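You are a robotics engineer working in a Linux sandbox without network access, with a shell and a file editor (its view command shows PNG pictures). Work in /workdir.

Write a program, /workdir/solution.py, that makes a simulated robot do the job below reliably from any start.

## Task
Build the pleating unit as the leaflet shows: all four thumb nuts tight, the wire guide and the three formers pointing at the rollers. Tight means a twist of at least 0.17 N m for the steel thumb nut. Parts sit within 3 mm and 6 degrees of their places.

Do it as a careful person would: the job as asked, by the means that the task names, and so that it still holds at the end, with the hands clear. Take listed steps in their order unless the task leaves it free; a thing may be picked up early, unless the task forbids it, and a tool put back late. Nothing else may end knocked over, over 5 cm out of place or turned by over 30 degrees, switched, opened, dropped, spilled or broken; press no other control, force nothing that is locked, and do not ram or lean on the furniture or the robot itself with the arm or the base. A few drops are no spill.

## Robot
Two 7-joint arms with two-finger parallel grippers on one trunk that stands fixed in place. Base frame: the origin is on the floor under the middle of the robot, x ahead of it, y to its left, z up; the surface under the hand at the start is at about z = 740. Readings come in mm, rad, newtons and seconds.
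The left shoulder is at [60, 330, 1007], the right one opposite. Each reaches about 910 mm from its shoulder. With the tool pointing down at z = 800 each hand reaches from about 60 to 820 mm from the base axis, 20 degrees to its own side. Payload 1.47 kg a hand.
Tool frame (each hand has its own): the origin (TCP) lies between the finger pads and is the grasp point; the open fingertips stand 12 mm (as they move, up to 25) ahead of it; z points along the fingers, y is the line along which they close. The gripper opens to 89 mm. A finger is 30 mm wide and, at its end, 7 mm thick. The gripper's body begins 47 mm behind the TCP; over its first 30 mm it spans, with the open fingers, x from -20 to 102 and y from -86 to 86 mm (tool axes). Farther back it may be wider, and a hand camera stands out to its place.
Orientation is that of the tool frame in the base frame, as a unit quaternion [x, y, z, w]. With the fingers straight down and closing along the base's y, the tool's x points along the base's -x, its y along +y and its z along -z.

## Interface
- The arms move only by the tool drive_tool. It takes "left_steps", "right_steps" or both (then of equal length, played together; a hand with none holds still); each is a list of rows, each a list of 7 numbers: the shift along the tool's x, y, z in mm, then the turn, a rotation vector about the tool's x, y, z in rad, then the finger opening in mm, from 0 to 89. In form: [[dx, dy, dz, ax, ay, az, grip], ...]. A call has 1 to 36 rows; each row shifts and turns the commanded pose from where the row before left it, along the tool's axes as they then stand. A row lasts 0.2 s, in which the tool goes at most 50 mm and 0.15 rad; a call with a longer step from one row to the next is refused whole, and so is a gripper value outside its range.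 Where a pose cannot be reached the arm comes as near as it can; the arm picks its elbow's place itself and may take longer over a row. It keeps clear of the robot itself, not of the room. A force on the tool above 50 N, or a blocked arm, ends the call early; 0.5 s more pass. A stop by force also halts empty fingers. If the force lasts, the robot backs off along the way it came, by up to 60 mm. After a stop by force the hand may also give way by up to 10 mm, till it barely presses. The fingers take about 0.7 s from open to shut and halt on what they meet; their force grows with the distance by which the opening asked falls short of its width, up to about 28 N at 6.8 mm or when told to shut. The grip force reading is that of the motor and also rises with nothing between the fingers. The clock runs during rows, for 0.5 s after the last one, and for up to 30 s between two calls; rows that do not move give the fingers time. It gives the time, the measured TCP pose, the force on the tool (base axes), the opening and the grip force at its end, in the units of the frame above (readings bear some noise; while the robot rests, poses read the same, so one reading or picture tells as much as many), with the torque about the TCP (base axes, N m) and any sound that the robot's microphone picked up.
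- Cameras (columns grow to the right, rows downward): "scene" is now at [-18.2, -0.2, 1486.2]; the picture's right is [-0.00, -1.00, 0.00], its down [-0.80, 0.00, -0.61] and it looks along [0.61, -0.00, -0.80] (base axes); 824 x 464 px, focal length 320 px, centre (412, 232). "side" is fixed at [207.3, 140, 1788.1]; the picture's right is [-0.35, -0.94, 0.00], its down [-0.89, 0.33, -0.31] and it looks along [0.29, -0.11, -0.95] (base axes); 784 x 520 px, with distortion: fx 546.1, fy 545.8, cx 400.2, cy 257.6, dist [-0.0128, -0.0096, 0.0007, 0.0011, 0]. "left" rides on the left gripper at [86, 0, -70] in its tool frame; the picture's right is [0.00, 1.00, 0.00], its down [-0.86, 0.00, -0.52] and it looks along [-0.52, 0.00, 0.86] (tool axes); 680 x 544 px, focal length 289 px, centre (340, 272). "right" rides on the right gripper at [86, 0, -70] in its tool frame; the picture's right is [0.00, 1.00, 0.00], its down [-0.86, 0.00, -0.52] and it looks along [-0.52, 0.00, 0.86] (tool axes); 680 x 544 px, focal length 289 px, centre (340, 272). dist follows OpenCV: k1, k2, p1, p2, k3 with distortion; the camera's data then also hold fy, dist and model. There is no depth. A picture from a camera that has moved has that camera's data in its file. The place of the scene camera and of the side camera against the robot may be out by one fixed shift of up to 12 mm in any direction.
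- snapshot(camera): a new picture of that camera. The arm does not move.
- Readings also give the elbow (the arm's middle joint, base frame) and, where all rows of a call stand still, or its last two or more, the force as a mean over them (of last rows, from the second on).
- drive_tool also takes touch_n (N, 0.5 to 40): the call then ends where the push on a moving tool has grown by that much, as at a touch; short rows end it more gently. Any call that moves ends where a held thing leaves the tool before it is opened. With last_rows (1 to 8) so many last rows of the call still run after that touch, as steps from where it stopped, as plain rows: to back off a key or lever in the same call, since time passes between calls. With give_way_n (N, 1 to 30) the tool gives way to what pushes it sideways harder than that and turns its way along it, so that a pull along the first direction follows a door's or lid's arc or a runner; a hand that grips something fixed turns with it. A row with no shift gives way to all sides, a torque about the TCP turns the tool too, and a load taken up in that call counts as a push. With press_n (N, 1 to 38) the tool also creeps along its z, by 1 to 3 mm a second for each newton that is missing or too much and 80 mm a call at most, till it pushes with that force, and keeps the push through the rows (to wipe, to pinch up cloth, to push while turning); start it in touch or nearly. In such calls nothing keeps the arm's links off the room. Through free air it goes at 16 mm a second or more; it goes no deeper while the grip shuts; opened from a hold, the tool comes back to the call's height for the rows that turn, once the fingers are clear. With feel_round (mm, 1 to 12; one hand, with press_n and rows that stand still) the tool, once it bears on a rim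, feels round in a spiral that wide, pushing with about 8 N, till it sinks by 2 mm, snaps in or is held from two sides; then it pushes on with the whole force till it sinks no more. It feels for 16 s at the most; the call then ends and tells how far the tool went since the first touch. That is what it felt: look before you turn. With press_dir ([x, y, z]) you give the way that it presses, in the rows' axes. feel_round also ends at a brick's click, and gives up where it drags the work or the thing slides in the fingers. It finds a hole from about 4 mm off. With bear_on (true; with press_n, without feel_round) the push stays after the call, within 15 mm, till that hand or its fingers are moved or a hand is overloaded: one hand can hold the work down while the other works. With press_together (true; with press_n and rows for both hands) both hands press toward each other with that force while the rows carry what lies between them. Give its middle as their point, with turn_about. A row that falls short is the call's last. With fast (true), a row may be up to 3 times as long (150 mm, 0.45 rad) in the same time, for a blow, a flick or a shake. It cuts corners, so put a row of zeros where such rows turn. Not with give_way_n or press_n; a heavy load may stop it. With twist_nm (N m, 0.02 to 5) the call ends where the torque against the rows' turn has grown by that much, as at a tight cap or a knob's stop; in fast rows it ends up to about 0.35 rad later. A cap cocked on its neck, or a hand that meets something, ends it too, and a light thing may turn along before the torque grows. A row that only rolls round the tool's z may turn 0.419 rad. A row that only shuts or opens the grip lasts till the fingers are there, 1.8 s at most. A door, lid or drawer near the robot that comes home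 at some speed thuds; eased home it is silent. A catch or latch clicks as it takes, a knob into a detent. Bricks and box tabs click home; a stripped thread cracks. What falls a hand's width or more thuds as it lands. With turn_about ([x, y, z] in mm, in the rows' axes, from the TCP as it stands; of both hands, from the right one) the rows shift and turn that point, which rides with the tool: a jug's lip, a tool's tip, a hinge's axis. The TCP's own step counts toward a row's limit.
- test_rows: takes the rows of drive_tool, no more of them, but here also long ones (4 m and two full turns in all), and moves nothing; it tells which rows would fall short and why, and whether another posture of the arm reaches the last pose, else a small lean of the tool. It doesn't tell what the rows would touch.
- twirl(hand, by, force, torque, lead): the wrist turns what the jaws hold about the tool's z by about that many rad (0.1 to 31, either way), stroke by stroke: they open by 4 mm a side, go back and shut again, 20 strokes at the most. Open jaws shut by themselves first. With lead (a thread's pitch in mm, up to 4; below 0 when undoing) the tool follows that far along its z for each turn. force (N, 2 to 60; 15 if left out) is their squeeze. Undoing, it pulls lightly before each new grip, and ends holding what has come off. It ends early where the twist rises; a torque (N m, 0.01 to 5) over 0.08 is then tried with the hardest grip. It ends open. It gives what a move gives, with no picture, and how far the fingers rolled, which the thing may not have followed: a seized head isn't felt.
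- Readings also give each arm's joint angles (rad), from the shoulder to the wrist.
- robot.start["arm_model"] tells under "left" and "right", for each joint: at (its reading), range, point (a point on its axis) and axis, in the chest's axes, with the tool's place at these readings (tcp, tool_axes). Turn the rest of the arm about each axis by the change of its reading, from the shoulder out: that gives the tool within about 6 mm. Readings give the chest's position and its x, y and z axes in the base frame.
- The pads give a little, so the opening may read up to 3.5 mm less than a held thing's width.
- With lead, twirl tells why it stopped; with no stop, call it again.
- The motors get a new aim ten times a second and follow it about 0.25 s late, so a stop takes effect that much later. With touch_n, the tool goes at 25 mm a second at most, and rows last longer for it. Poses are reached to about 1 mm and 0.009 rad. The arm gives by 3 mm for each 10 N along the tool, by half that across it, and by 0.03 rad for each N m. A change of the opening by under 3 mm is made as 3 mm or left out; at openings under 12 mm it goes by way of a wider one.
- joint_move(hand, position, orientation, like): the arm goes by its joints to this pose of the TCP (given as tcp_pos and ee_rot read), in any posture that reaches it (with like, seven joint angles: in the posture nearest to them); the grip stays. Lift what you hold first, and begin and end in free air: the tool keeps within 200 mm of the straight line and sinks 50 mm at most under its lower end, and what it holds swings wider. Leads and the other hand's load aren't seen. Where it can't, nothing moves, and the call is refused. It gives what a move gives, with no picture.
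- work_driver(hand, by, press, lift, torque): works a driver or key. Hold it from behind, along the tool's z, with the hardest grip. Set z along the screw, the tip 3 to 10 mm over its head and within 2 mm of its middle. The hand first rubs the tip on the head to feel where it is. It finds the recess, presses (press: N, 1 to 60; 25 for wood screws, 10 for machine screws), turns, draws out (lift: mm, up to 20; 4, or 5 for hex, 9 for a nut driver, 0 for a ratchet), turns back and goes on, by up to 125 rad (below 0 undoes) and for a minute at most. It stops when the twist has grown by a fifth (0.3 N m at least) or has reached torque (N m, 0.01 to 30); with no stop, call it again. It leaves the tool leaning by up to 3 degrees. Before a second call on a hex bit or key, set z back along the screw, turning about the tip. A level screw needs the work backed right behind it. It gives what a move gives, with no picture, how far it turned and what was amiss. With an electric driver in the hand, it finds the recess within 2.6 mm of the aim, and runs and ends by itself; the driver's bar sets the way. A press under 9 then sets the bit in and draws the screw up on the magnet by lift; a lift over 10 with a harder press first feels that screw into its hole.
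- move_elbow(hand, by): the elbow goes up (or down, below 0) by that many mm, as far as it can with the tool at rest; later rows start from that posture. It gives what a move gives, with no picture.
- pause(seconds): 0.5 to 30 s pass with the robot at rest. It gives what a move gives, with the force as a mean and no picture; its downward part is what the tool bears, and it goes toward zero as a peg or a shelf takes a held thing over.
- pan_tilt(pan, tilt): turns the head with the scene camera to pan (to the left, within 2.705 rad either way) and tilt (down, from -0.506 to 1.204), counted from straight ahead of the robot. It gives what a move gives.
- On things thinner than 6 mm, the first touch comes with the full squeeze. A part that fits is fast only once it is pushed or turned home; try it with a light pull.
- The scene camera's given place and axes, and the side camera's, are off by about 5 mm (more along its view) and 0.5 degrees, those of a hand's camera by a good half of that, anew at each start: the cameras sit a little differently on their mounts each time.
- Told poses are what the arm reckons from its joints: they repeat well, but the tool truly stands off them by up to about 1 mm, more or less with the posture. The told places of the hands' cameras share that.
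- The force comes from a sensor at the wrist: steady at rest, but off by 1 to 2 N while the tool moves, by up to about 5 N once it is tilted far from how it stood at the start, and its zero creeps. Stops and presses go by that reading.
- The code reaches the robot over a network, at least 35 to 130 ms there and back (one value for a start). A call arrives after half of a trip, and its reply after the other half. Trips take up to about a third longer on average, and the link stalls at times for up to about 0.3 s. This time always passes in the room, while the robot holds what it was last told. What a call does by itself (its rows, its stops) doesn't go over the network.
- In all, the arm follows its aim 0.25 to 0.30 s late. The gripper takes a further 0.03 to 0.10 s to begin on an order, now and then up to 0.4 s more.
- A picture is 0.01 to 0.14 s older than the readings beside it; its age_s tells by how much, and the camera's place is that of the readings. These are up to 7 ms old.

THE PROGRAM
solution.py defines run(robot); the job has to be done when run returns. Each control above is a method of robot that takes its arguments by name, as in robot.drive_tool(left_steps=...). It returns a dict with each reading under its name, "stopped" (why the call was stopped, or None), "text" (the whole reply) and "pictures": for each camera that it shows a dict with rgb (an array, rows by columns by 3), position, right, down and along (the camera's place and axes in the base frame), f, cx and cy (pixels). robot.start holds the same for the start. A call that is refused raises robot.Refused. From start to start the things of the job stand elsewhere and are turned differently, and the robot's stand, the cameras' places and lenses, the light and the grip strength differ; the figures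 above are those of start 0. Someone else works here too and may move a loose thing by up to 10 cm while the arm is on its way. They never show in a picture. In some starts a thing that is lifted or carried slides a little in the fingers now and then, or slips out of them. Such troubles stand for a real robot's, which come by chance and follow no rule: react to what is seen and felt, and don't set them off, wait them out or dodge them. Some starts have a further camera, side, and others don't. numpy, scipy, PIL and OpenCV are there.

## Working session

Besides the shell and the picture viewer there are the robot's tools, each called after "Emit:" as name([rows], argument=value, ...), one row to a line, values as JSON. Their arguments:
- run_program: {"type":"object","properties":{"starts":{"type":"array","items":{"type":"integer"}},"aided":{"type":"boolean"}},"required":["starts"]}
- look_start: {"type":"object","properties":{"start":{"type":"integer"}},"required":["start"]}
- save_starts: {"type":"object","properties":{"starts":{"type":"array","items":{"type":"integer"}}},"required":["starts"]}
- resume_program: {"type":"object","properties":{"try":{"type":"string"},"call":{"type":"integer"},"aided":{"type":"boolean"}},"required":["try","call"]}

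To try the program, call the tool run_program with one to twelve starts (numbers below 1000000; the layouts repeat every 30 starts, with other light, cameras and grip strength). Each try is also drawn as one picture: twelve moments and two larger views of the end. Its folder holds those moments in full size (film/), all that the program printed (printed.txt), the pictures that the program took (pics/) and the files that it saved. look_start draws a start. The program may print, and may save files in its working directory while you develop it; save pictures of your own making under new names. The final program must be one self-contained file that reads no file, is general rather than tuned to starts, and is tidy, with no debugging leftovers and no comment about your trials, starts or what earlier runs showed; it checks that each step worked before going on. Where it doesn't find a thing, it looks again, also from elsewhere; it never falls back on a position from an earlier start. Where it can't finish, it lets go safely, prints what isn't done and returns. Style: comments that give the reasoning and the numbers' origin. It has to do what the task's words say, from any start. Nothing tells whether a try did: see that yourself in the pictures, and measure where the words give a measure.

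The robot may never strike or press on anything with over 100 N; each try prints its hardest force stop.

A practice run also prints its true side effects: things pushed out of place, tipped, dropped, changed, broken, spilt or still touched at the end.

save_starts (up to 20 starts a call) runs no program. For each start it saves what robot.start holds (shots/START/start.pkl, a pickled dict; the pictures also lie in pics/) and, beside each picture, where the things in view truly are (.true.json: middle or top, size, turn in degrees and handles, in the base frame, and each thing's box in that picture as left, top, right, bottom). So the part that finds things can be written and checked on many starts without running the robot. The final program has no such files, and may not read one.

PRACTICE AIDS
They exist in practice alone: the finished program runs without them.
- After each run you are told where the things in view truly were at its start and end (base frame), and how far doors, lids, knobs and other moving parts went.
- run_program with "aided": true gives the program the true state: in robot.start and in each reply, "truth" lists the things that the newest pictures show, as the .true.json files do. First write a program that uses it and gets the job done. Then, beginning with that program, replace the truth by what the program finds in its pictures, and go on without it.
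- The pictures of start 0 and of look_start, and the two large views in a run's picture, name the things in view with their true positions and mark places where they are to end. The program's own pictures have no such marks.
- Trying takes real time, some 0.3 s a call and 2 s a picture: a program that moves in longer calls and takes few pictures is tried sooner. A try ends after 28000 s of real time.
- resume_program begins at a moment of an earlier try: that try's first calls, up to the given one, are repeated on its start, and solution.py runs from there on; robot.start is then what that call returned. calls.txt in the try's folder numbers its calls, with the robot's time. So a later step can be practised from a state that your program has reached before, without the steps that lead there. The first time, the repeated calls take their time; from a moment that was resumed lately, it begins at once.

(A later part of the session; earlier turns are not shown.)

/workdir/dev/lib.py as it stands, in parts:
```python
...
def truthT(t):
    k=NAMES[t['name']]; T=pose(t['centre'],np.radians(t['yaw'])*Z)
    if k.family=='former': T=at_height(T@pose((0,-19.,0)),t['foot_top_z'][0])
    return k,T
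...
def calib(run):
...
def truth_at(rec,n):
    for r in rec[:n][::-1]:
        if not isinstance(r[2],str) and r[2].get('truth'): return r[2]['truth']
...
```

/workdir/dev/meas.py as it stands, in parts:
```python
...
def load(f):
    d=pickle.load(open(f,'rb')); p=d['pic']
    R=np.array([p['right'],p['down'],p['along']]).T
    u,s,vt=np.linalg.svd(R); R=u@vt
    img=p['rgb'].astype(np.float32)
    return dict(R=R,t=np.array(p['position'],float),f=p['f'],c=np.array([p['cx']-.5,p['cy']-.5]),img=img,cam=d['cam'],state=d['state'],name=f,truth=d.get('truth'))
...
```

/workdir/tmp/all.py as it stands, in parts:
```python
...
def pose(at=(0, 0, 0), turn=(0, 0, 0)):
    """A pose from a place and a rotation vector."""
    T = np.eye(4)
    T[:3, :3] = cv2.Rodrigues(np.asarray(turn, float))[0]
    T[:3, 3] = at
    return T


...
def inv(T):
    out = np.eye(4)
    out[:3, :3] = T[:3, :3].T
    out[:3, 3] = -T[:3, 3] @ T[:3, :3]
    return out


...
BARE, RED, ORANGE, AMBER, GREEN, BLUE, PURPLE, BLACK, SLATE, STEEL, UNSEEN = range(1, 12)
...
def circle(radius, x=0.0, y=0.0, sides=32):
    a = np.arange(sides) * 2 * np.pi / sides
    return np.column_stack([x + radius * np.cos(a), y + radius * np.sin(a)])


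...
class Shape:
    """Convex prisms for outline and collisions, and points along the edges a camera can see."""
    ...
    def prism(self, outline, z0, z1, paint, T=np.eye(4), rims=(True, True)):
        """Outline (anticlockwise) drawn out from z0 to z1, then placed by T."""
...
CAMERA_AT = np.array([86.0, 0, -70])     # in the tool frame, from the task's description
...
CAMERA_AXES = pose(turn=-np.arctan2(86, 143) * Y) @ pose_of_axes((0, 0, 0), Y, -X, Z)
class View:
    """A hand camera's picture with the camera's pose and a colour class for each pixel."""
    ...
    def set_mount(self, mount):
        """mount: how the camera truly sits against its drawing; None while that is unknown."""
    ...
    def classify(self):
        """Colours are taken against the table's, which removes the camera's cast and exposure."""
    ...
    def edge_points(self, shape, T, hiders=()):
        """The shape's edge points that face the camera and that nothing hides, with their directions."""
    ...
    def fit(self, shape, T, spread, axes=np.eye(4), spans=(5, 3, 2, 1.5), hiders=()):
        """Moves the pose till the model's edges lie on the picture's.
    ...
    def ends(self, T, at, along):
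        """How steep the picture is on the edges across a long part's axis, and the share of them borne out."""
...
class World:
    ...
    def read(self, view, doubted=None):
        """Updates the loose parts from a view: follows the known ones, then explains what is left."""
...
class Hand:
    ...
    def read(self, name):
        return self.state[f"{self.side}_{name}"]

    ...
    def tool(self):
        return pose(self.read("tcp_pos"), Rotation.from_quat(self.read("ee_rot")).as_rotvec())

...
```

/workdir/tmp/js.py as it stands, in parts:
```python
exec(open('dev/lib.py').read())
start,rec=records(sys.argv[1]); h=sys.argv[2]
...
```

View /workdir/tmp/a.png

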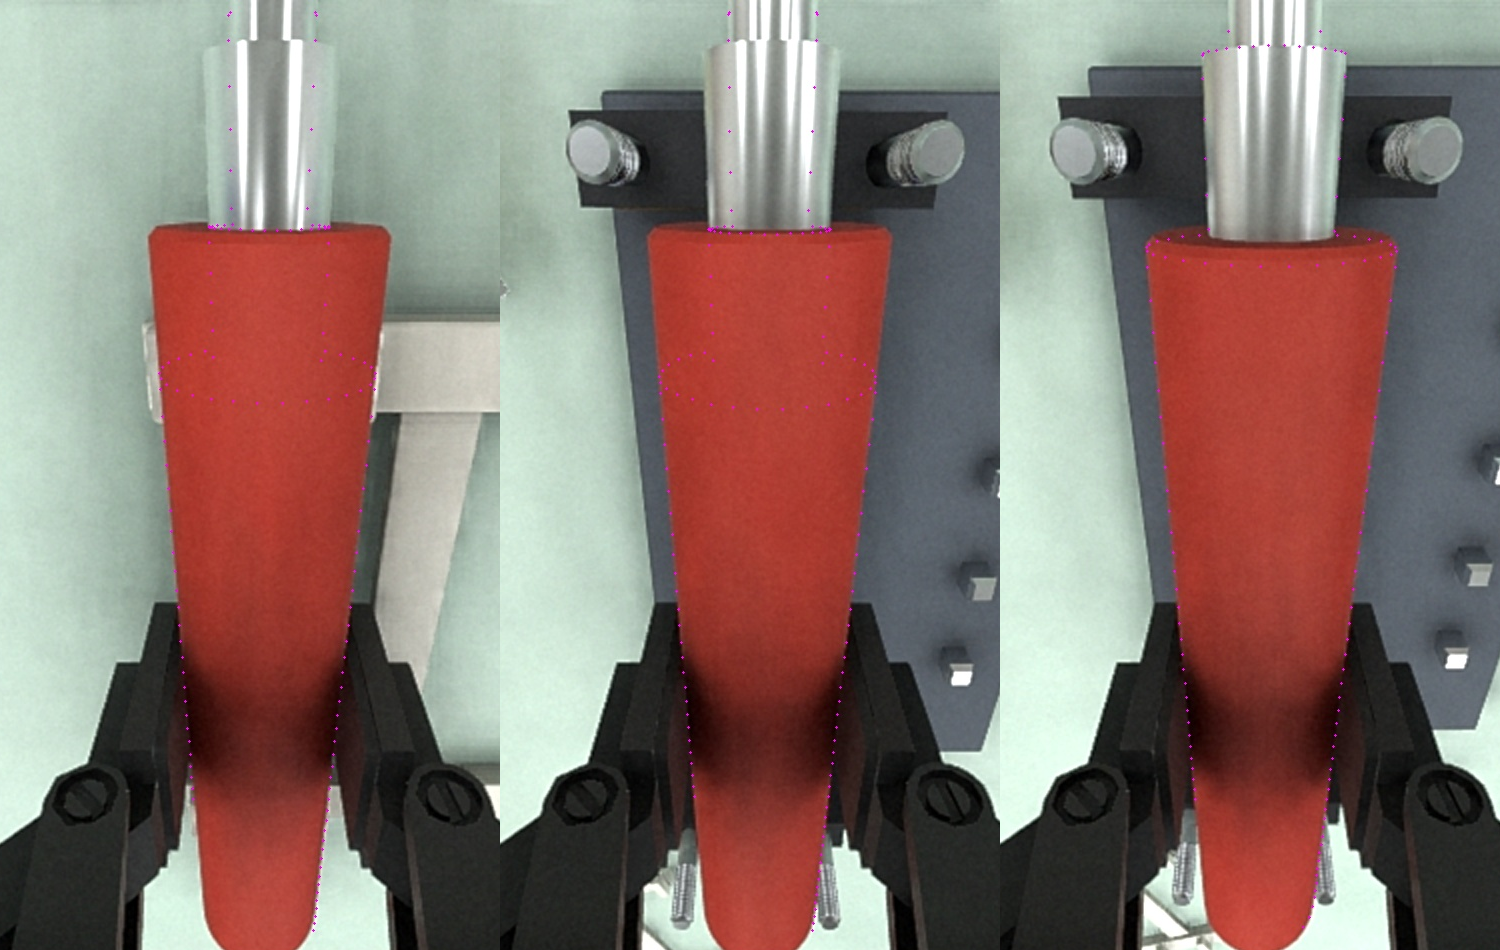

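```bash
cd /workdir && cat > tmp/k26.py <<'EOF'
# collect roller views (held / seat / near table) with truth
exec(open('dev/lib.py').read())
out=pickle.load(open('tmp/rollers.pkl','rb')) if os.path.exists('tmp/rollers.pkl') else []
have={o[0] for o in out}
for d in sorted(glob.glob('runs/01[3467]_start*')+glob.glob('runs/0[2-9]?_start*')+glob.glob('runs/01[89]_start*')):
    run=os.path.basename(d)
    if run in have or not os.path.exists(d+'/log.txt'): continue
    job,V,rec=calib(run); kind=None
    for l in open(d+'/log.txt'):
        w=l.split()
        if len(w)<4: continue
        if w[2]=='PLAN': kind=' '.join(w[3:5])
        if w[2] in('hold','seat','again') and 'roller' in kind:
            n=int(w[0][1:]); t=[t for t in truth_at(rec,n) if kind.split()[0] in t['name'] and 'roller' in t['name']]
            if n not in V or not t or t[0]['tilt']>3 and 0: continue
            v=V[n](); v.rgb=v.rgb.astype(np.uint8); v.fingers=None
            out.append((run,n,w[2],kind,t[0],{k:x for k,x in v.__dict__.items() if k not in('paint','open')}))
pickle.dump(out,open('tmp/rollers.pkl','wb')); print(len(out))
EOF
python tmp/k26.py; cat > tmp/k27.py <<'EOF'
exec(open('dev/lib.py').read())
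D=pickle.load(open('tmp/rollers.pkl','rb'))
def mkview(d):
    v=View.__new__(View); v.__dict__.update(d); v.rgb=v.rgb.astype(np.float32); mount=inv(v.tool@pose(CAMERA_AT)@CAMERA_AXES)@v.camera; v.set_mount(mount); v.paint=v.classify(); return v
def shape(paint,junction,cham):
    s,ax=Shape(step=4.0,long=True),pose(turn=np.pi/2*Y)
    s.prism(circle(16),-84.2,84.2,paint,ax)
    for radius,a,b in ((8,84.2+cham,103),(5,103,124)):
        s.prism(circle(radius),a,b,STEEL,ax,rims=(junction,True)); s.prism(circle(radius),-b,-a,STEEL,ax,rims=(True,junction))
    return s
variants={'old':(False,0),'junction':(True,0),'j+.7':(True,.7)}
S={(k,p):shape(p,*a) for k,a in variants.items() for p in(RED,STEEL)}
R={}
for run,n,what,kind,t,d in D:
    v=mkview(d); K,T0=truthT(t)
    for name in variants:
        sh=S[name,K.paint]; sh.long=False
        T,_=v.fit(sh,T0,(0.01,2,2,0,.02,.02),T0,(4,2.5,1.5)); at,along=v.edge_points(sh,T)
        xs=np.arange(-26,26.1,.5); sc=np.array([v.ends(T@pose(x*X),at,along) for x in xs]); near=abs(xs)<2.6
        i=np.argmax(sc[:,0]*near); j=np.argmax(sc[:,0]*(abs(xs)>4.5))
        R.setdefault((kind,what,name),[]).append((sc[j,0]/sc[i,0],sc[i,1],xs[i]))
for k,r in sorted(R.items()):
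    r=np.array(r); print(k,len(r),'wrong/right',np.percentile(r[:,0],[50,90,100]).round(2),'n>1',(r[:,0]>1).sum(),'share',np.percentile(r[:,1],[0,10,50]).round(2),'x sd',r[:,2].std().round(2))
EOF
python tmp/k27.py
```

```text
141
('bare roller', 'again', 'j+.7') 14 wrong/right [0.63 0.72 0.75] n>1 0 share [0.77 0.8  0.89] x sd 0.67
('bare roller', 'again', 'junction') 14 wrong/right [0.63 0.7  0.81] n>1 0 share [0.71 0.77 0.86] x sd 0.61
('bare roller', 'again', 'old') 14 wrong/right [0.63 0.74 0.91] n>1 0 share [0.74 0.76 0.87] x sd 0.79
('bare roller', 'hold', 'j+.7') 31 wrong/right [0.73 0.98 1.23] n>1 2 share [0.45 0.57 0.67] x sd 0.73
('bare roller', 'hold', 'junction') 31 wrong/right [0.65 0.84 1.05] n>1 2 share [0.49 0.62 0.79] x sd 0.72
('bare roller', 'hold', 'old') 31 wrong/right [0.71 1.01 1.27] n>1 4 share [0.31 0.6  0.76] x sd 0.84
('bare roller', 'seat', 'j+.7') 14 wrong/right [0.58 0.62 0.63] n>1 0 share [0.81 0.87 0.92] x sd 0.55
('bare roller', 'seat', 'junction') 14 wrong/right [0.53 0.63 0.64] n>1 0 share [0.89 0.92 0.95] x sd 0.55
('bare roller', 'seat', 'old') 14 wrong/right [0.48 0.57 0.59] n>1 0 share [0.89 0.9  0.96] x sd 0.47
('red roller', 'again', 'j+.7') 18 wrong/right [0.53 0.65 0.68] n>1 0 share [0.8  0.83 0.9 ] x sd 0.45
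('red roller', 'again', 'junction') 18 wrong/right [0.57 0.72 0.75] n>1 0 share [0.74 0.77 0.88] x sd 0.36
('red roller', 'again', 'old') 18 wrong/right [0.6  0.66 0.87] n>1 0 share [0.72 0.76 0.87] x sd 0.31
('red roller', 'hold', 'j+.7') 47 wrong/right [0.79 0.97 1.16] n>1 3 share [0.41 0.52 0.7 ] x sd 0.61
('red roller', 'hold', 'junction') 47 wrong/right [0.75 0.97 1.07] n>1 2 share [0.47 0.58 0.68] x sd 0.93
('red roller', 'hold', 'old') 47 wrong/right [1.02 1.39 1.57] n>1 24 share [0.42 0.46 0.65] x sd 0.93
('red roller', 'seat', 'j+.7') 17 wrong/right [0.67 0.8  0.9 ] n>1 0 share [0.73 0.74 0.84] x sd 0.54
('red roller', 'seat', 'junction') 17 wrong/right [0.69 0.84 0.91] n>1 0 share [0.69 0.75 0.83] x sd 0.82
('red roller', 'seat', 'old') 17 wrong/right [0.71 0.87 0.92] n>1 0 share [0.69 0.72 0.82] x sd 0.71
```

```bash
cd /workdir && ls && wc -l src/*.py && cat src/b_shapes.py
```

```text
dev
pics
runs
shots
solution.py
src
start0
tmp
   91 src/a_head.py
  241 src/b_shapes.py
  295 src/c_view.py
  303 src/d_world.py
  232 src/e_hand.py
  313 src/f_plan.py
  484 src/g_job.py
 1959 total
# ---------------------------------------------------------------- shapes

BARE, RED, ORANGE, AMBER, GREEN, BLUE, PURPLE, BLACK, SLATE, STEEL, UNSEEN = range(1, 12)


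def rectangle(x0, x1, y0, y1):
    return np.array([[x0, y0], [x1, y0], [x1, y1], [x0, y1]], float)


def circle(radius, x=0.0, y=0.0, sides=32):
    a = np.arange(sides) * 2 * np.pi / sides
    return np.column_stack([x + radius * np.cos(a), y + radius * np.sin(a)])


@dataclass
class Solid:
    corners: np.ndarray
    planes: np.ndarray       # rows (n, d); inside is where n . p < d
    box: tuple               # pose and half sizes of a box round it
    paint: int


class Shape:
    """Convex prisms for outline and collisions, and points along the edges a camera can see."""

    def __init__(self, step=3.0, long=False):
        self.step = step
        self.long = long         # only its ends tell where it is along its own x
        self.solids, self.holes = [], []
        self.edges = np.zeros((0, 4, 3))   # point, direction, normals of the two faces

    def line(self, a, b, normal, other=None):
        a, b = np.asarray(a, float), np.asarray(b, float)
        count = max(1, round(np.linalg.norm(b - a) / self.step))
        rows = np.empty((count, 4, 3))
        rows[:, 0] = a + (np.arange(count)[:, None] + 0.5) / count * (b - a)
        rows[:, 1:] = unit(b - a), normal, normal if other is None else other
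        self.edges = np.concatenate([self.edges, rows])

    def trace(self, points, normal, closed=True):
        """A line drawn on a face."""
        for i in range(0 if closed else 1, len(points)):
            self.line(points[i - 1], points[i], normal)

    def hole(self, outline, z, normal):
        ring = np.column_stack([outline, np.full(len(outline), z)])
        self.holes.append((ring, normal))
        self.trace(ring, normal)

    def prism(self, outline, z0, z1, paint, T=np.eye(4), rims=(True, True)):
        """Outline (anticlockwise) drawn out from z0 to z1, then placed by T."""
        n = len(outline)
        rings = [apply(T, np.column_stack([outline, np.full(n, z)])) for z in (z0, z1)]
        up = T[:3, 2]
        walls = unit(np.cross(rings[0] - np.roll(rings[0], 1, 0), up))
        for i in range(n):
            self.line(rings[0][i], rings[1][i], walls[i], walls[(i + 1) % n])
            for ring, cap, drawn in zip(rings, (-up, up), rims):
                if drawn:
                    self.line(ring[i - 1], ring[i], walls[i], cap)
        normals = np.vstack([walls, -up, up])
        reach = (normals * np.vstack([rings[0], rings[0][0], rings[1][0]])).sum(1)
        low, high = np.r_[outline.min(0), z0], np.r_[outline.max(0), z1]
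        self.solids.append(Solid(np.vstack(rings), np.column_stack([normals, reach]),
                                 (T @ pose((low + high) / 2), (high - low) / 2), paint))
        return self

    def boxes(self, T):
        return [(T @ s.box[0], s.box[1]) for s in self.solids]

    def corners(self, T):
        return apply(T, np.vstack([s.corners for s in self.solids]))


PLATE_TOP = 13.3             # over the table; the plate's frame is on the table under its middle
PLATE_HALF = (77.2, 129.65)
STUD_X, STUD_Y, STUD_TOP = (9.5, 61.5), 112.0, 101.0
PEG_X, PEG_TOP = -50.5, 28.0
NIP_X = sum(STUD_X) / 2      # the rollers lie midway between the studs


def plate_shape():
    shape = Shape(step=5.0)
    w, l = PLATE_HALF
    shape.prism(rectangle(-w, w, -l, l), 2.3, PLATE_TOP, SLATE)
    for x in STUD_X:
        for y in (-STUD_Y, STUD_Y):
            shape.prism(circle(3.9, x, y, 24), PLATE_TOP, STUD_TOP - 0.5, STEEL, rims=(False, False))
    for y in (-66, -22, 22, 66):
        outline = rectangle(PEG_X - 5, PEG_X + 5, y - 5, y + 5)
        shape.prism(outline, PLATE_TOP, PEG_TOP - 1, STEEL, rims=(False, False))
    return shape


def saddle_shape(height, paint, notches):
    """Long side along y, origin in the middle; notches: +1 on top, -1 underneath."""
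    shape = Shape(step=2.0).prism(rectangle(-8, 8, -36, 36), -height / 2, height / 2, paint)
    for side in (-1, 1):
        for y in (-26, 26):
            shape.hole(circle(4.5, 0, y, 20), side * height / 2, side * Z)
    for side in notches:
        z = side * height / 2
        at = shape.edges[:, 0]
        shape.edges = shape.edges[(abs(at[:, 1]) > 5.5) | (abs(at[:, 2] - z) > 0.1)]
        a = np.linspace(0, np.pi, 9)
        for s in (-1, 1):
            shape.line((-8, s * 5.3, z), (8, s * 5.3, z), side * Z)
            arc = np.column_stack([np.full(9, s * 8), 5.3 * np.cos(a), z - side * 5.3 * np.sin(a)])
            shape.trace(arc, s * X, closed=False)
    return shape


def nut_shape():
    """A knurled head on a narrower collar."""
    shape = Shape().prism(circle(12), -3, 7, STEEL).prism(circle(8.5), -7, -3, STEEL)
    for side in (-1, 1):
        shape.hole(circle(4.15, sides=20), side * 7, side * Z)
    return shape


def roller_shape(paint):
    """Axis along x: journals, shoulders and the body."""
    shape, along_x = Shape(step=4.0, long=True), pose(turn=np.pi / 2 * Y)
    shape.prism(circle(16), -84.2, 84.2, paint, along_x)
    for radius, a, b in ((8, 84.2, 103), (5, 103, 124)):
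        shape.prism(circle(radius), a, b, STEEL, along_x, rims=(False, True))
        shape.prism(circle(radius), -b, -a, STEEL, along_x, rims=(True, False))
    return shape


def former_shape(height, paint, tube=False):
    """A block on a square socket, origin under its middle; blade or tube on top, toward +y."""
    shape = Shape(step=2.0).prism(rectangle(-11.8, 11.8, -11.8, 11.8), 0, height, paint)   # 24 less a bevel
    shape.hole(rectangle(-5.3, 5.3, -5.3, 5.3), 0, -Z)
    if tube:
        return shape.prism(circle(3, sides=16), -10, 49.5, STEEL, pose((0, 0, height + 2.9), -np.pi / 2 * X))
    blade = np.array([[-11, -10], [11, -10], [11, 20], [2, 50], [-11, 50]], float)
    return shape.prism(blade, height, height + 1.2, STEEL, rims=(False, True))


def resting(shape, up):
    """The pose on a floor at z = 0 in which the shape's own direction `up` points upward."""
    up = unit(np.asarray(up, float))
    axis = unit(np.cross(up, Z)) if abs(up[2]) < 0.999 else Y
    T = pose(turn=axis * np.arccos(up[2]))
    return shifted(T, -shape.corners(T)[:, 2].min() * Z)


@dataclass(eq=False)
class Kind:
    name: str
    family: str
    count: int
    shape: Shape
    ups: list                # own directions that can point up at rest, each with the regrips that right it
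    twins: list = field(default_factory=lambda: [np.eye(4)])   # turns that leave it looking the same

    def __post_init__(self):
        self.paint = self.shape.solids[0].paint
        self.rests = [resting(self.shape, up) for up, _ in self.ups]
        self.all_ups = [(twin[:3, :3] @ unit(up), turns) for up, turns in self.ups for twin in self.twins]

    def turns(self, T):
        """How many regrips a part at this pose is from upright; a half more if it leans on something."""
        up, turns = max(self.all_ups, key=lambda u: T[2, :3] @ u[0])
        if self.family == "roller":
            up, turns = unit(T[2, :3] * (0, 1, 1)), 0
        elif self.family == "nut" and abs(T[2, 2]) < 0.7:
            up, turns = unit(T[2, :3] * (1, 1, 0)), 1
        return turns + 0.5 * (T[2, :3] @ up < 0.995)


def former(name, height, paint, tube=False):
    on_its_nose = np.array([0, -height, 38])
    ups = [(Z, 0), (Y, 1), (on_its_nose, 1), (X, 2), (-X, 2), (-Z, 2)]
    return Kind(name, "former", 1, former_shape(height, paint, tube), ups)


HALF_TURNS = [np.eye(4)] + [pose(turn=np.pi * axis) for axis in (Z, X, Y)]
SADDLE_UPS = [(Z, 0), (X, 1), (Y, 1), (-Z, 2)]
GOLD_SADDLE = Kind("gold saddle", "saddle", 2, saddle_shape(22, AMBER, (1,)), SADDLE_UPS, HALF_TURNS[:2])
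BLACK_SADDLE = Kind("black saddle", "saddle", 2, saddle_shape(32, BLACK, (1, -1)), SADDLE_UPS[:3], HALF_TURNS)
BLUE_SADDLE = Kind("blue saddle", "saddle", 2, saddle_shape(16, BLUE, (-1,)), SADDLE_UPS, HALF_TURNS[:2])
BARE_ROLLER = Kind("bare roller", "roller", 1, roller_shape(STEEL), [(Z, 0)], HALF_TURNS[:2])
RED_ROLLER = Kind("red roller", "roller", 1, roller_shape(RED), [(Z, 0)], HALF_TURNS[:2])
NUT = Kind("thumb nut", "nut", 4, nut_shape(), [(Z, 0), (X, 1), (-Z, 2)])
PURPLE_FORMER = former("purple former", 28, PURPLE)
GREEN_FORMER = former("green former", 31, GREEN)
YELLOW_FORMER = former("yellow former", 34, AMBER)
WIRE_GUIDE = former("orange wire guide", 34.8, ORANGE, tube=True)
# Steel parts come last: they are looked for in what the coloured ones leave unexplained.
KINDS = [RED_ROLLER, GOLD_SADDLE, BLUE_SADDLE, WIRE_GUIDE, YELLOW_FORMER, GREEN_FORMER,
         PURPLE_FORMER, BLACK_SADDLE, BARE_ROLLER, NUT]
PLATE = plate_shape()

CAMERA_AT = np.array([86.0, 0, -70])     # in the tool frame, from the task's description


def tip_reach(opening):
    """How far the fingertips stand ahead of the TCP; found by touching the table."""
    return float(np.interp(opening, [0, 16, 24, 32, 50, 72, 89], [24.3, 25.1, 25.1, 24.7, 22.8, 18, 12.3]))


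def box(low, high):
    low, high = np.minimum(low, high), np.maximum(low, high)
    return pose((low + high) / 2), (high - low) / 2


def finger_boxes(opening):
    """Each finger in the tool frame: thin tip, thicker pad, and the linkage behind it."""
    tip, y = tip_reach(opening), opening / 2
    return [b for s in (-1, 1) for b in (
        box((-15, s * y, tip - 14), (15, s * (y + 7), tip)),
        box((-16, s * y, tip - 52), (16, s * (y + 15), tip - 14)),
        box((-16, s * 8, -47), (16, s * (0.68 * y + 56), tip - 48)))]


# The rest of the hand: the body's first 30 mm and the camera as the task gives them, then
# the wider motor housing and wrist as they look in the scene camera.
BODY_BOXES = [box((-20, -60, -77), (20, 60, -47)), box((20, -20, -110), (103, 20, -47)),
              box((-40, -60, -110), (40, 60, -77)), box((-62, -50, -290), (50, 50, -110))]


def clearance(boxes, others):
    """Least gap between two sets of boxes (separating axes); below 0 they overlap."""
    if not others:
        return np.inf
    (A, a), (B, b) = ([np.array(column) for column in zip(*group)] for group in (boxes, others))
    between = B[None, :, :3, 3] - A[:, None, :3, 3]
    near = np.linalg.norm(between, axis=2) < np.linalg.norm(a, axis=1)[:, None] + np.linalg.norm(b, axis=1) + 30
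    i, j = np.nonzero(near)
    if not len(i):
        return 30.0
    u, v = A[i, :3, :3].transpose(0, 2, 1), B[j, :3, :3].transpose(0, 2, 1)
    axes = unit(np.concatenate([u, v, np.cross(u[:, :, None], v[:, None]).reshape(-1, 9, 3)], 1))
    gap = (abs(axes @ between[i, j][:, :, None]) - abs(axes @ A[i, :3, :3]) @ a[i][:, :, None]
           - abs(axes @ B[j, :3, :3]) @ b[j][:, :, None])[:, :, 0]
    gap[np.linalg.norm(axes, axis=2) < 0.5] = -np.inf     # parallel edges give no axis
    return min(30.0, gap.max(1).min())
```

```bash
cd /workdir && cat src/c_view.py
```

```text
# ---------------------------------------------------------------- one picture

CAMERA_AXES = pose(turn=-np.arctan2(86, 143) * Y) @ pose_of_axes((0, 0, 0), Y, -X, Z)


class View:
    """A hand camera's picture with the camera's pose and a colour class for each pixel."""

    def __init__(self, picture, tcp, opening, mount=None, tint=None):
        self.rgb = picture["rgb"].astype(np.float32)
        self.focal = picture["f"]
        self.centre = np.array([picture["cx"], picture["cy"]]) - 0.5   # pixel middles are whole numbers
        self.size = np.array(self.rgb.shape[1::-1])
        self.opening = opening
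        # The picture's axes are given more finely than the tool's quaternion.
        u, _, vt = np.linalg.svd(np.column_stack([picture[k] for k in ("right", "down", "along")]))
        self.tool = pose_of_axes(tcp, *(u @ vt @ CAMERA_AXES[:3, :3].T).T)
        self.set_mount(mount)
        self.tint = self.table_tint() if tint is None else tint
        self.paint = self.classify()

    def place(self, mount):
        self.camera = self.tool @ pose(CAMERA_AT) @ CAMERA_AXES @ mount
        self.eye = self.camera[:3, 3]

    def set_mount(self, mount):
        """mount: how the camera truly sits against its drawing; None while that is unknown."""
        self.place(np.eye(4) if mount is None else mount)
        self.fingers = Shape(step=100)
        for T, half in finger_boxes(self.opening):
            self.fingers.prism(rectangle(-half[0], half[0], -half[1], half[1]), -half[2], half[2], BLACK, T)
        # The gripper's body fills the rows from 465 on; an unknown mount shifts the fingers by 15 px.
        hand = self.outline(self.fingers, self.tool, 15 if mount is None else 3)
        hand[465:] = True
        self.open = ~hand

    def project(self, points):
        q = (points - self.eye) @ self.camera[:3, :3]
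        return q[..., :2] / np.maximum(q[..., 2:], 5.0) * self.focal + self.centre

    def on_level(self, pixels, z):
        """Where the rays through these pixels meet the height z (far away if they don't)."""
        q = (np.asarray(pixels, float) - self.centre) / self.focal
        rays = np.concatenate([q, np.ones(q.shape[:-1] + (1,))], -1) @ self.camera[:3, :3].T
        return self.eye + rays * (z - self.eye[2]) / np.minimum(rays[..., 2:], -1e-3)

    def inside(self, pixels, border=3):
        return ((pixels >= border) & (pixels < self.size - 1 - border)).all(-1)

    def look_up(self, image, pixels):
        u, v = np.moveaxis(np.clip(np.round(pixels), 0, self.size - 1).astype(int), -1, 0)
        return image[v, u]

    def outline(self, shape, T, grow=0):
        """Mask of the pixels that the shape covers."""
        mask = np.zeros(self.rgb.shape[:2], np.uint8)
        for solid in shape.solids:
            fill(mask, self.project(apply(T, solid.corners)), 1)
        if grow:
            mask = cv2.dilate(mask, cv2.getStructuringElement(cv2.MORPH_ELLIPSE, (2 * grow + 1,) * 2))
        return mask > 0

    def showing(self, area):
        """Mask of the pixels that look at this piece (x0, x1, y0, y1) of the table."""
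        x, y, _ = np.moveaxis(self.on_level(np.indices(self.size).T, TABLE), -1, 0)
        return (x > area[0]) & (x < area[1]) & (y > area[2]) & (y < area[3]) & self.open

    def table_tint(self):
        """The table's colour with green as 1. It is the commonest colour; clipped pixels don't count."""
        rgb = self.rgb[self.showing((300, 780, -480, 560))]
        rgb = rgb[(rgb[:, 1] > np.percentile(rgb[:, 1], 30))]
        rgb = rgb[rgb[:, 1] <= max(245, np.percentile(rgb[:, 1], 15))]
        return np.median(rgb / rgb[:, 1:2], 0)

    def classify(self):
        """Colours are taken against the table's, which removes the camera's cast and exposure."""
        smooth = cv2.GaussianBlur(self.rgb, (0, 0), 0.8)
        rgb = smooth / self.tint.astype(np.float32)
        hue, sat, value = cv2.split(cv2.cvtColor(rgb, cv2.COLOR_RGB2HSV))
        # The table is pale green, so against it grey steel lacks green, by 7 % or so.
        soft = cv2.GaussianBlur(rgb, (0, 0), 1.0)
        pink = (soft[..., 0] + soft[..., 2]) / (2 * soft[..., 1] + 1) - 1
        table = value[self.open & (sat < 0.05) & (value > 60)]
        value = value / (np.percentile(table, 70) if len(table) > 500 else np.percentile(value, 90))
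        paint = np.full(hue.shape, BARE, np.uint8)
        paint[(pink > 0.024) & ((smooth[..., 1] < 245) | (value > 1.1)) | (value > 1.3)] = STEEL
        paint[(value < 0.6) & (sat > 0.1) & (hue > 200) & (hue < 305)] = SLATE
        paint[value < 0.36] = BLACK
        # Hues: red 3, orange 20, gold 36 and yellow 42, green 143, blue 224, purple 264.
        for code, first, last, least in ((RED, -20, 11, 0.4), (ORANGE, 11, 28, 0.4), (AMBER, 28, 65, 0.35),
                                         (GREEN, 110, 175, 0.3), (BLUE, 205, 243, 0.42), (PURPLE, 250, 290, 0.3)):
            paint[((hue - first) % 360 < last - first) & (sat > least) & (value > 0.22)] = code
        return paint

    def edge_points(self, shape, T, hiders=()):
        """The shape's edge points that face the camera and that nothing hides, with their directions."""
        eye = apply(inv(T), self.eye)
        at, along, one, other = shape.edges.transpose(1, 0, 2)
        front = [((eye - at) * normal).sum(1) > 0 for normal in (one, other)]
        bend = (one * other).sum(1)
        facet = (bend > 0.9) & (bend < 0.9999)     # between facets of a round wall: seen only in outline
        keep = (front[0] ^ front[1]) | (front[0] & ~facet)
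        at, along = at[keep], along[keep]
        points = apply(T, at)
        pixels = self.project(points)
        seen = self.inside(pixels, 5) & (pixels[:, 1] < 465)
        seen &= self.look_up(self.open, pixels) | (apply(inv(self.tool), points)[:, 2] < 45)
        for body, B in [(shape, T), (self.fingers, self.tool), *hiders]:
            index = np.flatnonzero(seen)
            seen[index[hidden(body, B, points[index], self.eye)]] = False
        return at[seen], along[seen]

    def match_edges(self, T, at, along, span):
        """Looks across each model edge for the strongest change of colour within `span` pixels.

        Gives the normals in the picture, the pixels found and the steepness there.
        """
        if not len(at):
            return np.zeros((0, 2)), np.zeros((0, 2)), np.zeros(0)
        pixels = self.project(apply(T, at))
        tangent = unit(self.project(apply(T, at + 0.1 * along)) - pixels)
        normal = tangent[:, ::-1] * (1, -1)
        steps = np.arange(-span - 1.5, span + 1.6, 0.5)
        profile = 0
        for aside in (-1, 0, 1):
            q = ((pixels + aside * tangent)[:, None] + steps[:, None] * normal[:, None]).astype(np.float32)
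            profile = profile + cv2.remap(self.rgb, q[..., 0], q[..., 1], cv2.INTER_LINEAR,
                                          borderMode=cv2.BORDER_REPLICATE) / 3
        slope = np.linalg.norm(profile[:, 2:] - profile[:, :-2], axis=2)
        steps = steps[1:-1]
        peak = (slope[:, 2:-2] >= slope[:, 1:-3]) & (slope[:, 2:-2] >= slope[:, 3:-1])
        # The root keeps a faint edge in place from losing to a strong one farther off.
        score = peak * np.sqrt(slope[:, 2:-2]) * np.exp(-(steps[2:-2] / span) ** 2)
        i, rows = score.argmax(1) + 2, np.arange(len(at))
        a, b, c = (slope[rows, i + k] for k in (-2, 0, 2))
        offset = steps[i] + np.clip(0.5 * (a - c) / np.minimum(a - 2 * b + c, -1e-6), -0.5, 0.5)
        return normal, pixels + offset[:, None] * normal, b * (score.max(1) > 0)

    def fit(self, shape, T, spread, axes=np.eye(4), spans=(5, 3, 2, 1.5), hiders=()):
        """Moves the pose till the model's edges lie on the picture's.

        spread: how far it may be off, as three shifts and three turns along `axes`.
        Gives the pose and the share of the model's edges that the picture bears out.
        """
        R, spread, change, support = axes[:3, :3], np.asarray(spread, float), np.zeros(6), 0.0
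        start = T
        for span in spans:
            at, along = self.edge_points(shape, T, hiders)
            if len(at) < 12:
                return T, 0.0
            normal, found, slope = self.match_edges(T, at, along, span)
            trust = np.clip((slope - 2) / 8, 0, 1)     # grain alone gives 2 grey levels a pixel
            for _ in range(4):
                points = apply(T, at)
                pixels = self.project(points)
                miss = ((found - pixels) * normal).sum(1)
                # Pixels along the normal for each mm that a point moves.
                depth = (points - self.eye) @ self.camera[:3, 2]
                lean = -((pixels - self.centre) * normal).sum(1)
                pull = np.column_stack([normal * self.focal, lean]) / depth[:, None] @ self.camera[:3, :3].T
                J = np.hstack([pull @ R, np.cross(points - T[:3, 3], pull) @ R]) * spread
                weight = trust / (1 + (miss / max(0.4, span / 3)) ** 2) ** 2
                change += spread * np.linalg.solve(J.T * weight @ J + np.eye(6),
                                                   J.T @ (weight * miss) - change / np.maximum(spread, 1e-9))
                T = pose(start[:3, 3] + R @ change[:3], R @ change[3:]) @ shifted(start, -start[:3, 3])
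            support = np.mean((abs(miss) < 0.9) & (slope > 3.5))
            if shape.long and span == spans[0]:
                step = np.clip(1.6 * depth.min() / self.focal, 0.5, 1.3)       # an end must fall within a pixel
                shift = max(np.arange(-26, 26.1, step), key=lambda x: self.ends(T @ pose(x * X), at, along)[0])
                start, T = shifted(start, shift * T[:3, 0]), shifted(T, shift * T[:3, 0])
        return T, min(support, self.ends(T, at, along)[1] + 0.2) if shape.long else support

    def ends(self, T, at, along):
        """How steep the picture is on the edges across a long part's axis, and the share of them borne out."""
        across = abs(along[:, 0]) < 0.5
        at, along = at[across], along[across]
        normal, found, slope = self.match_edges(T, at, along, 1.5)
        pixels = self.project(apply(T, at))
        weight = (normal * unit(self.project(apply(T, at + X)) - pixels)).sum(1) ** 4
        weight = weight / (weight.sum() + 1e-9) * (abs(((found - pixels) * normal).sum(1)) < 1.3)
        return weight @ np.sqrt(slope), weight @ (slope > 3.5)

    def evidence(self, shape, T):
        """Edge points borne out, less those that are not. A notch or hole on the right face tips this."""
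        at, along = self.edge_points(shape, T)
        normal, found, slope = self.match_edges(T, at, along, 1.5)
        miss = ((found - self.project(apply(T, at))) * normal).sum(1)
        return 2 * np.count_nonzero((abs(miss) < 0.9) & (slope > 3.5)) - len(at)

    def best_fit(self, shape, guesses, handicap, spread, axes, hiders=()):
        """Fits from each guess, with a handicap for unlikely poses.

        Gives the best pose, and the shares of its edges and of its colours that are borne out.
        """
        fits = []
        for guess in guesses:
            T, support = self.fit(shape, guess, spread, axes, (4, 2.5, 1.5), hiders)
            fits.append((support - handicap(T), support, T))
        fits = sorted(fits, key=lambda f: -f[0])[:5]
        colours = [self.agreement(shape, T)[0] for _, _, T in fits]
        (_, support, T), right = max(zip(fits, colours), key=lambda f: f[0][0] + 0.5 * f[1])
        dbg("   fit", support, right)  #D
        return T, support, right

    def render(self, shape, T, scale=1.0):
        """The colour classes that the shape would show, on a canvas of its own, and that canvas's corner."""
        eye = apply(inv(T), self.eye)
        polygons = [np.clip(self.project(apply(T, s.corners)), -300, 980) for s in shape.solids]
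        low = np.floor(np.vstack(polygons).min(0)) - 5
        size = np.ceil((np.vstack(polygons).max(0) + 5 - low) * scale).astype(int)
        drawn = np.zeros(size[::-1], np.uint8)
        facing = [s.planes[s.planes[:, :3] @ eye > s.planes[:, 3]] for s in shape.solids]
        # Another solid is in front of the main one if it lies beyond a face that the eye sees.
        ahead = [(s.corners @ facing[0][:, :3].T > facing[0][:, 3] - 0.1).all(0).any() for s in shape.solids]
        for k in sorted(range(len(ahead)), key=lambda k: (bool(ahead[k]), k == 0)):
            solid, faces, polygon = shape.solids[k], facing[k], (polygons[k] - low) * scale
            if solid.paint == STEEL:
                # Steel that mirrors the table looks like the table, so only faces that mirror upward count.
                fill(drawn, polygon, UNSEEN)
                sight = unit(solid.corners.mean(0) - eye)
                upward = (sight - 2 * (faces[:, :3] @ sight)[:, None] * faces[:, :3]) @ T[2, :3] > 0.1
                polygon = polygon[(abs(solid.corners @ faces[upward, :3].T - faces[upward, 3]) < 1e-6).any(1)]
            if len(polygon):
                fill(drawn, polygon, solid.paint)
        for ring, normal in shape.holes:
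            if (eye - ring[0]) @ normal > 0:
                fill(drawn, (self.project(apply(T, ring)) - low) * scale, BLACK)
        return drawn, low

    def window(self, image, low, size, scale=1.0):
        """A piece of a class image, from the corner `low` on; UNSEEN beyond the picture."""
        M = np.array([[1 / scale, 0, low[0]], [0, 1 / scale, low[1]]])
        return cv2.warpAffine(image, M, tuple(int(n) for n in size), borderValue=UNSEEN,
                              flags=cv2.INTER_NEAREST | cv2.WARP_INVERSE_MAP)

    def agreement(self, shape, T, classes=None):
        """Shares of the shape: in its right colour, shown as bare table or plate, and in view.

        Its own colour spilling over the outline counts against the first.
        """
        drawn, low = self.render(shape, T)
        classes = np.where(self.open, self.paint, UNSEEN).astype(np.uint8) if classes is None else classes
        shown = self.window(classes, low, drawn.shape[::-1])
        body = (drawn > 0).astype(np.uint8)
        judged = (drawn > 0) & (drawn != UNSEEN)
        seen = judged & (shown != UNSEEN)
        if not seen.any():
            return 0.0, 0.0, 0.0
        ring = cv2.dilate(body, np.ones((9, 9))) > cv2.dilate(body, np.ones((5, 5)))
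        paint = shape.solids[0].paint
        right = (shown == drawn) | (drawn == BLACK) & (shown == paint)     # a far hole blurs away
        spill = np.mean(shown[ring] == paint)
        return (right[seen].mean() - 0.5 * spill, np.isin(shown[seen], (BARE, SLATE)).mean(),
                seen.sum() / judged.sum())

    def slide(self, shape, T, classes, blob_area, reach):
        """Shifts a guessed pose level, by up to `reach` mm, to where its colours fit best."""
        per_mm = self.focal / ((T[:3, 3] - self.eye) @ self.camera[:3, 2])
        scale = min(1.0, 0.6 / per_mm)
        drawn, low = self.render(shape, T, scale)
        margin = int(reach * per_mm * scale) + 1
        shown = self.window(classes, low - margin / scale, np.add(drawn.shape[::-1], 2 * margin), scale)

        def overlap(a, b):
            return cv2.matchTemplate(a.astype(np.float32), b.astype(np.float32), cv2.TM_CCORR)

        paint = shape.solids[0].paint
        covered = overlap(shown == paint, drawn == paint)
        right = covered + sum(overlap(shown == p, drawn == p) for p in {STEEL, BLACK} - {paint} if p in drawn)
        judged = (drawn > 0) & (drawn != UNSEEN)
        union = judged.sum() - 0.7 * overlap(shown == UNSEEN, judged) + 1
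        score = right / (union + np.maximum(blob_area * scale ** 2 - covered, 0))
        _, best, _, where = cv2.minMaxLoc(score)
        pixel = self.project(T[:3, 3]) + (np.array(where) - margin) / scale
        return best, shifted(T, self.on_level(pixel, T[2, 3]) - T[:3, 3])


def fill(image, pixels, value):
    """Paints the convex hull of the pixels, placed to a sixteenth of a pixel."""
    hull = cv2.convexHull(np.round(np.clip(pixels, -3000, 3000) * 16).astype(np.int32))
    cv2.fillConvexPoly(image, hull, int(value), shift=4)


def hidden(shape, T, points, eye):
    """Which points a shape hides from the eye. It is shrunk by 0.3 mm, not to hide its own edges."""
    points, eye = apply(inv(T), points), apply(inv(T), eye)
    out = np.zeros(len(points), bool)
    for solid in shape.solids:
        normals, reach = solid.planes[:, :3], solid.planes[:, 3] - 0.3
        rate = (points - eye) @ normals.T
        t = (reach - normals @ eye) / np.where(abs(rate) < 1e-9, 1e-9, rate)
        out |= np.where(rate < 0, t, 0).max(1) < np.minimum(np.where(rate < 0, 1, t).min(1), 1)
    return out
```

```bash
cd /workdir && cat tmp/k27.py; cat dev/ed.py
```

```text
exec(open('dev/lib.py').read())
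D=pickle.load(open('tmp/rollers.pkl','rb'))
def mkview(d):
    v=View.__new__(View); v.__dict__.update(d); v.rgb=v.rgb.astype(np.float32); mount=inv(v.tool@pose(CAMERA_AT)@CAMERA_AXES)@v.camera; v.set_mount(mount); v.paint=v.classify(); return v
def shape(paint,junction,cham):
    s,ax=Shape(step=4.0,long=True),pose(turn=np.pi/2*Y)
    s.prism(circle(16),-84.2,84.2,paint,ax)
    for radius,a,b in ((8,84.2+cham,103),(5,103,124)):
        s.prism(circle(radius),a,b,STEEL,ax,rims=(junction,True)); s.prism(circle(radius),-b,-a,STEEL,ax,rims=(True,junction))
    return s
variants={'old':(False,0),'junction':(True,0),'j+.7':(True,.7)}
S={(k,p):shape(p,*a) for k,a in variants.items() for p in(RED,STEEL)}
R={}
for run,n,what,kind,t,d in D:
    v=mkview(d); K,T0=truthT(t)
    for name in variants:
        sh=S[name,K.paint]; sh.long=False
        T,_=v.fit(sh,T0,(0.01,2,2,0,.02,.02),T0,(4,2.5,1.5)); at,along=v.edge_points(sh,T)
        xs=np.arange(-26,26.1,.5); sc=np.array([v.ends(T@pose(x*X),at,along) for x in xs]); near=abs(xs)<2.6
        i=np.argmax(sc[:,0]*near); j=np.argmax(sc[:,0]*(abs(xs)>4.5))
        R.setdefault((kind,what,name),[]).append((sc[j,0]/sc[i,0],sc[i,1],xs[i]))
for k,r in sorted(R.items()):
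    r=np.array(r); print(k,len(r),'wrong/right',np.percentile(r[:,0],[50,90,100]).round(2),'n>1',(r[:,0]>1).sum(),'share',np.percentile(r[:,1],[0,10,50]).round(2),'x sd',r[:,2].std().round(2))
def sub(f,a,b):
    import glob
    f=glob.glob('/workdir/src/'+f+'*')[0]
    s=open(f).read(); assert s.count(a)==1,(f,s.count(a),a); open(f,'w').write(s.replace(a,b))
```

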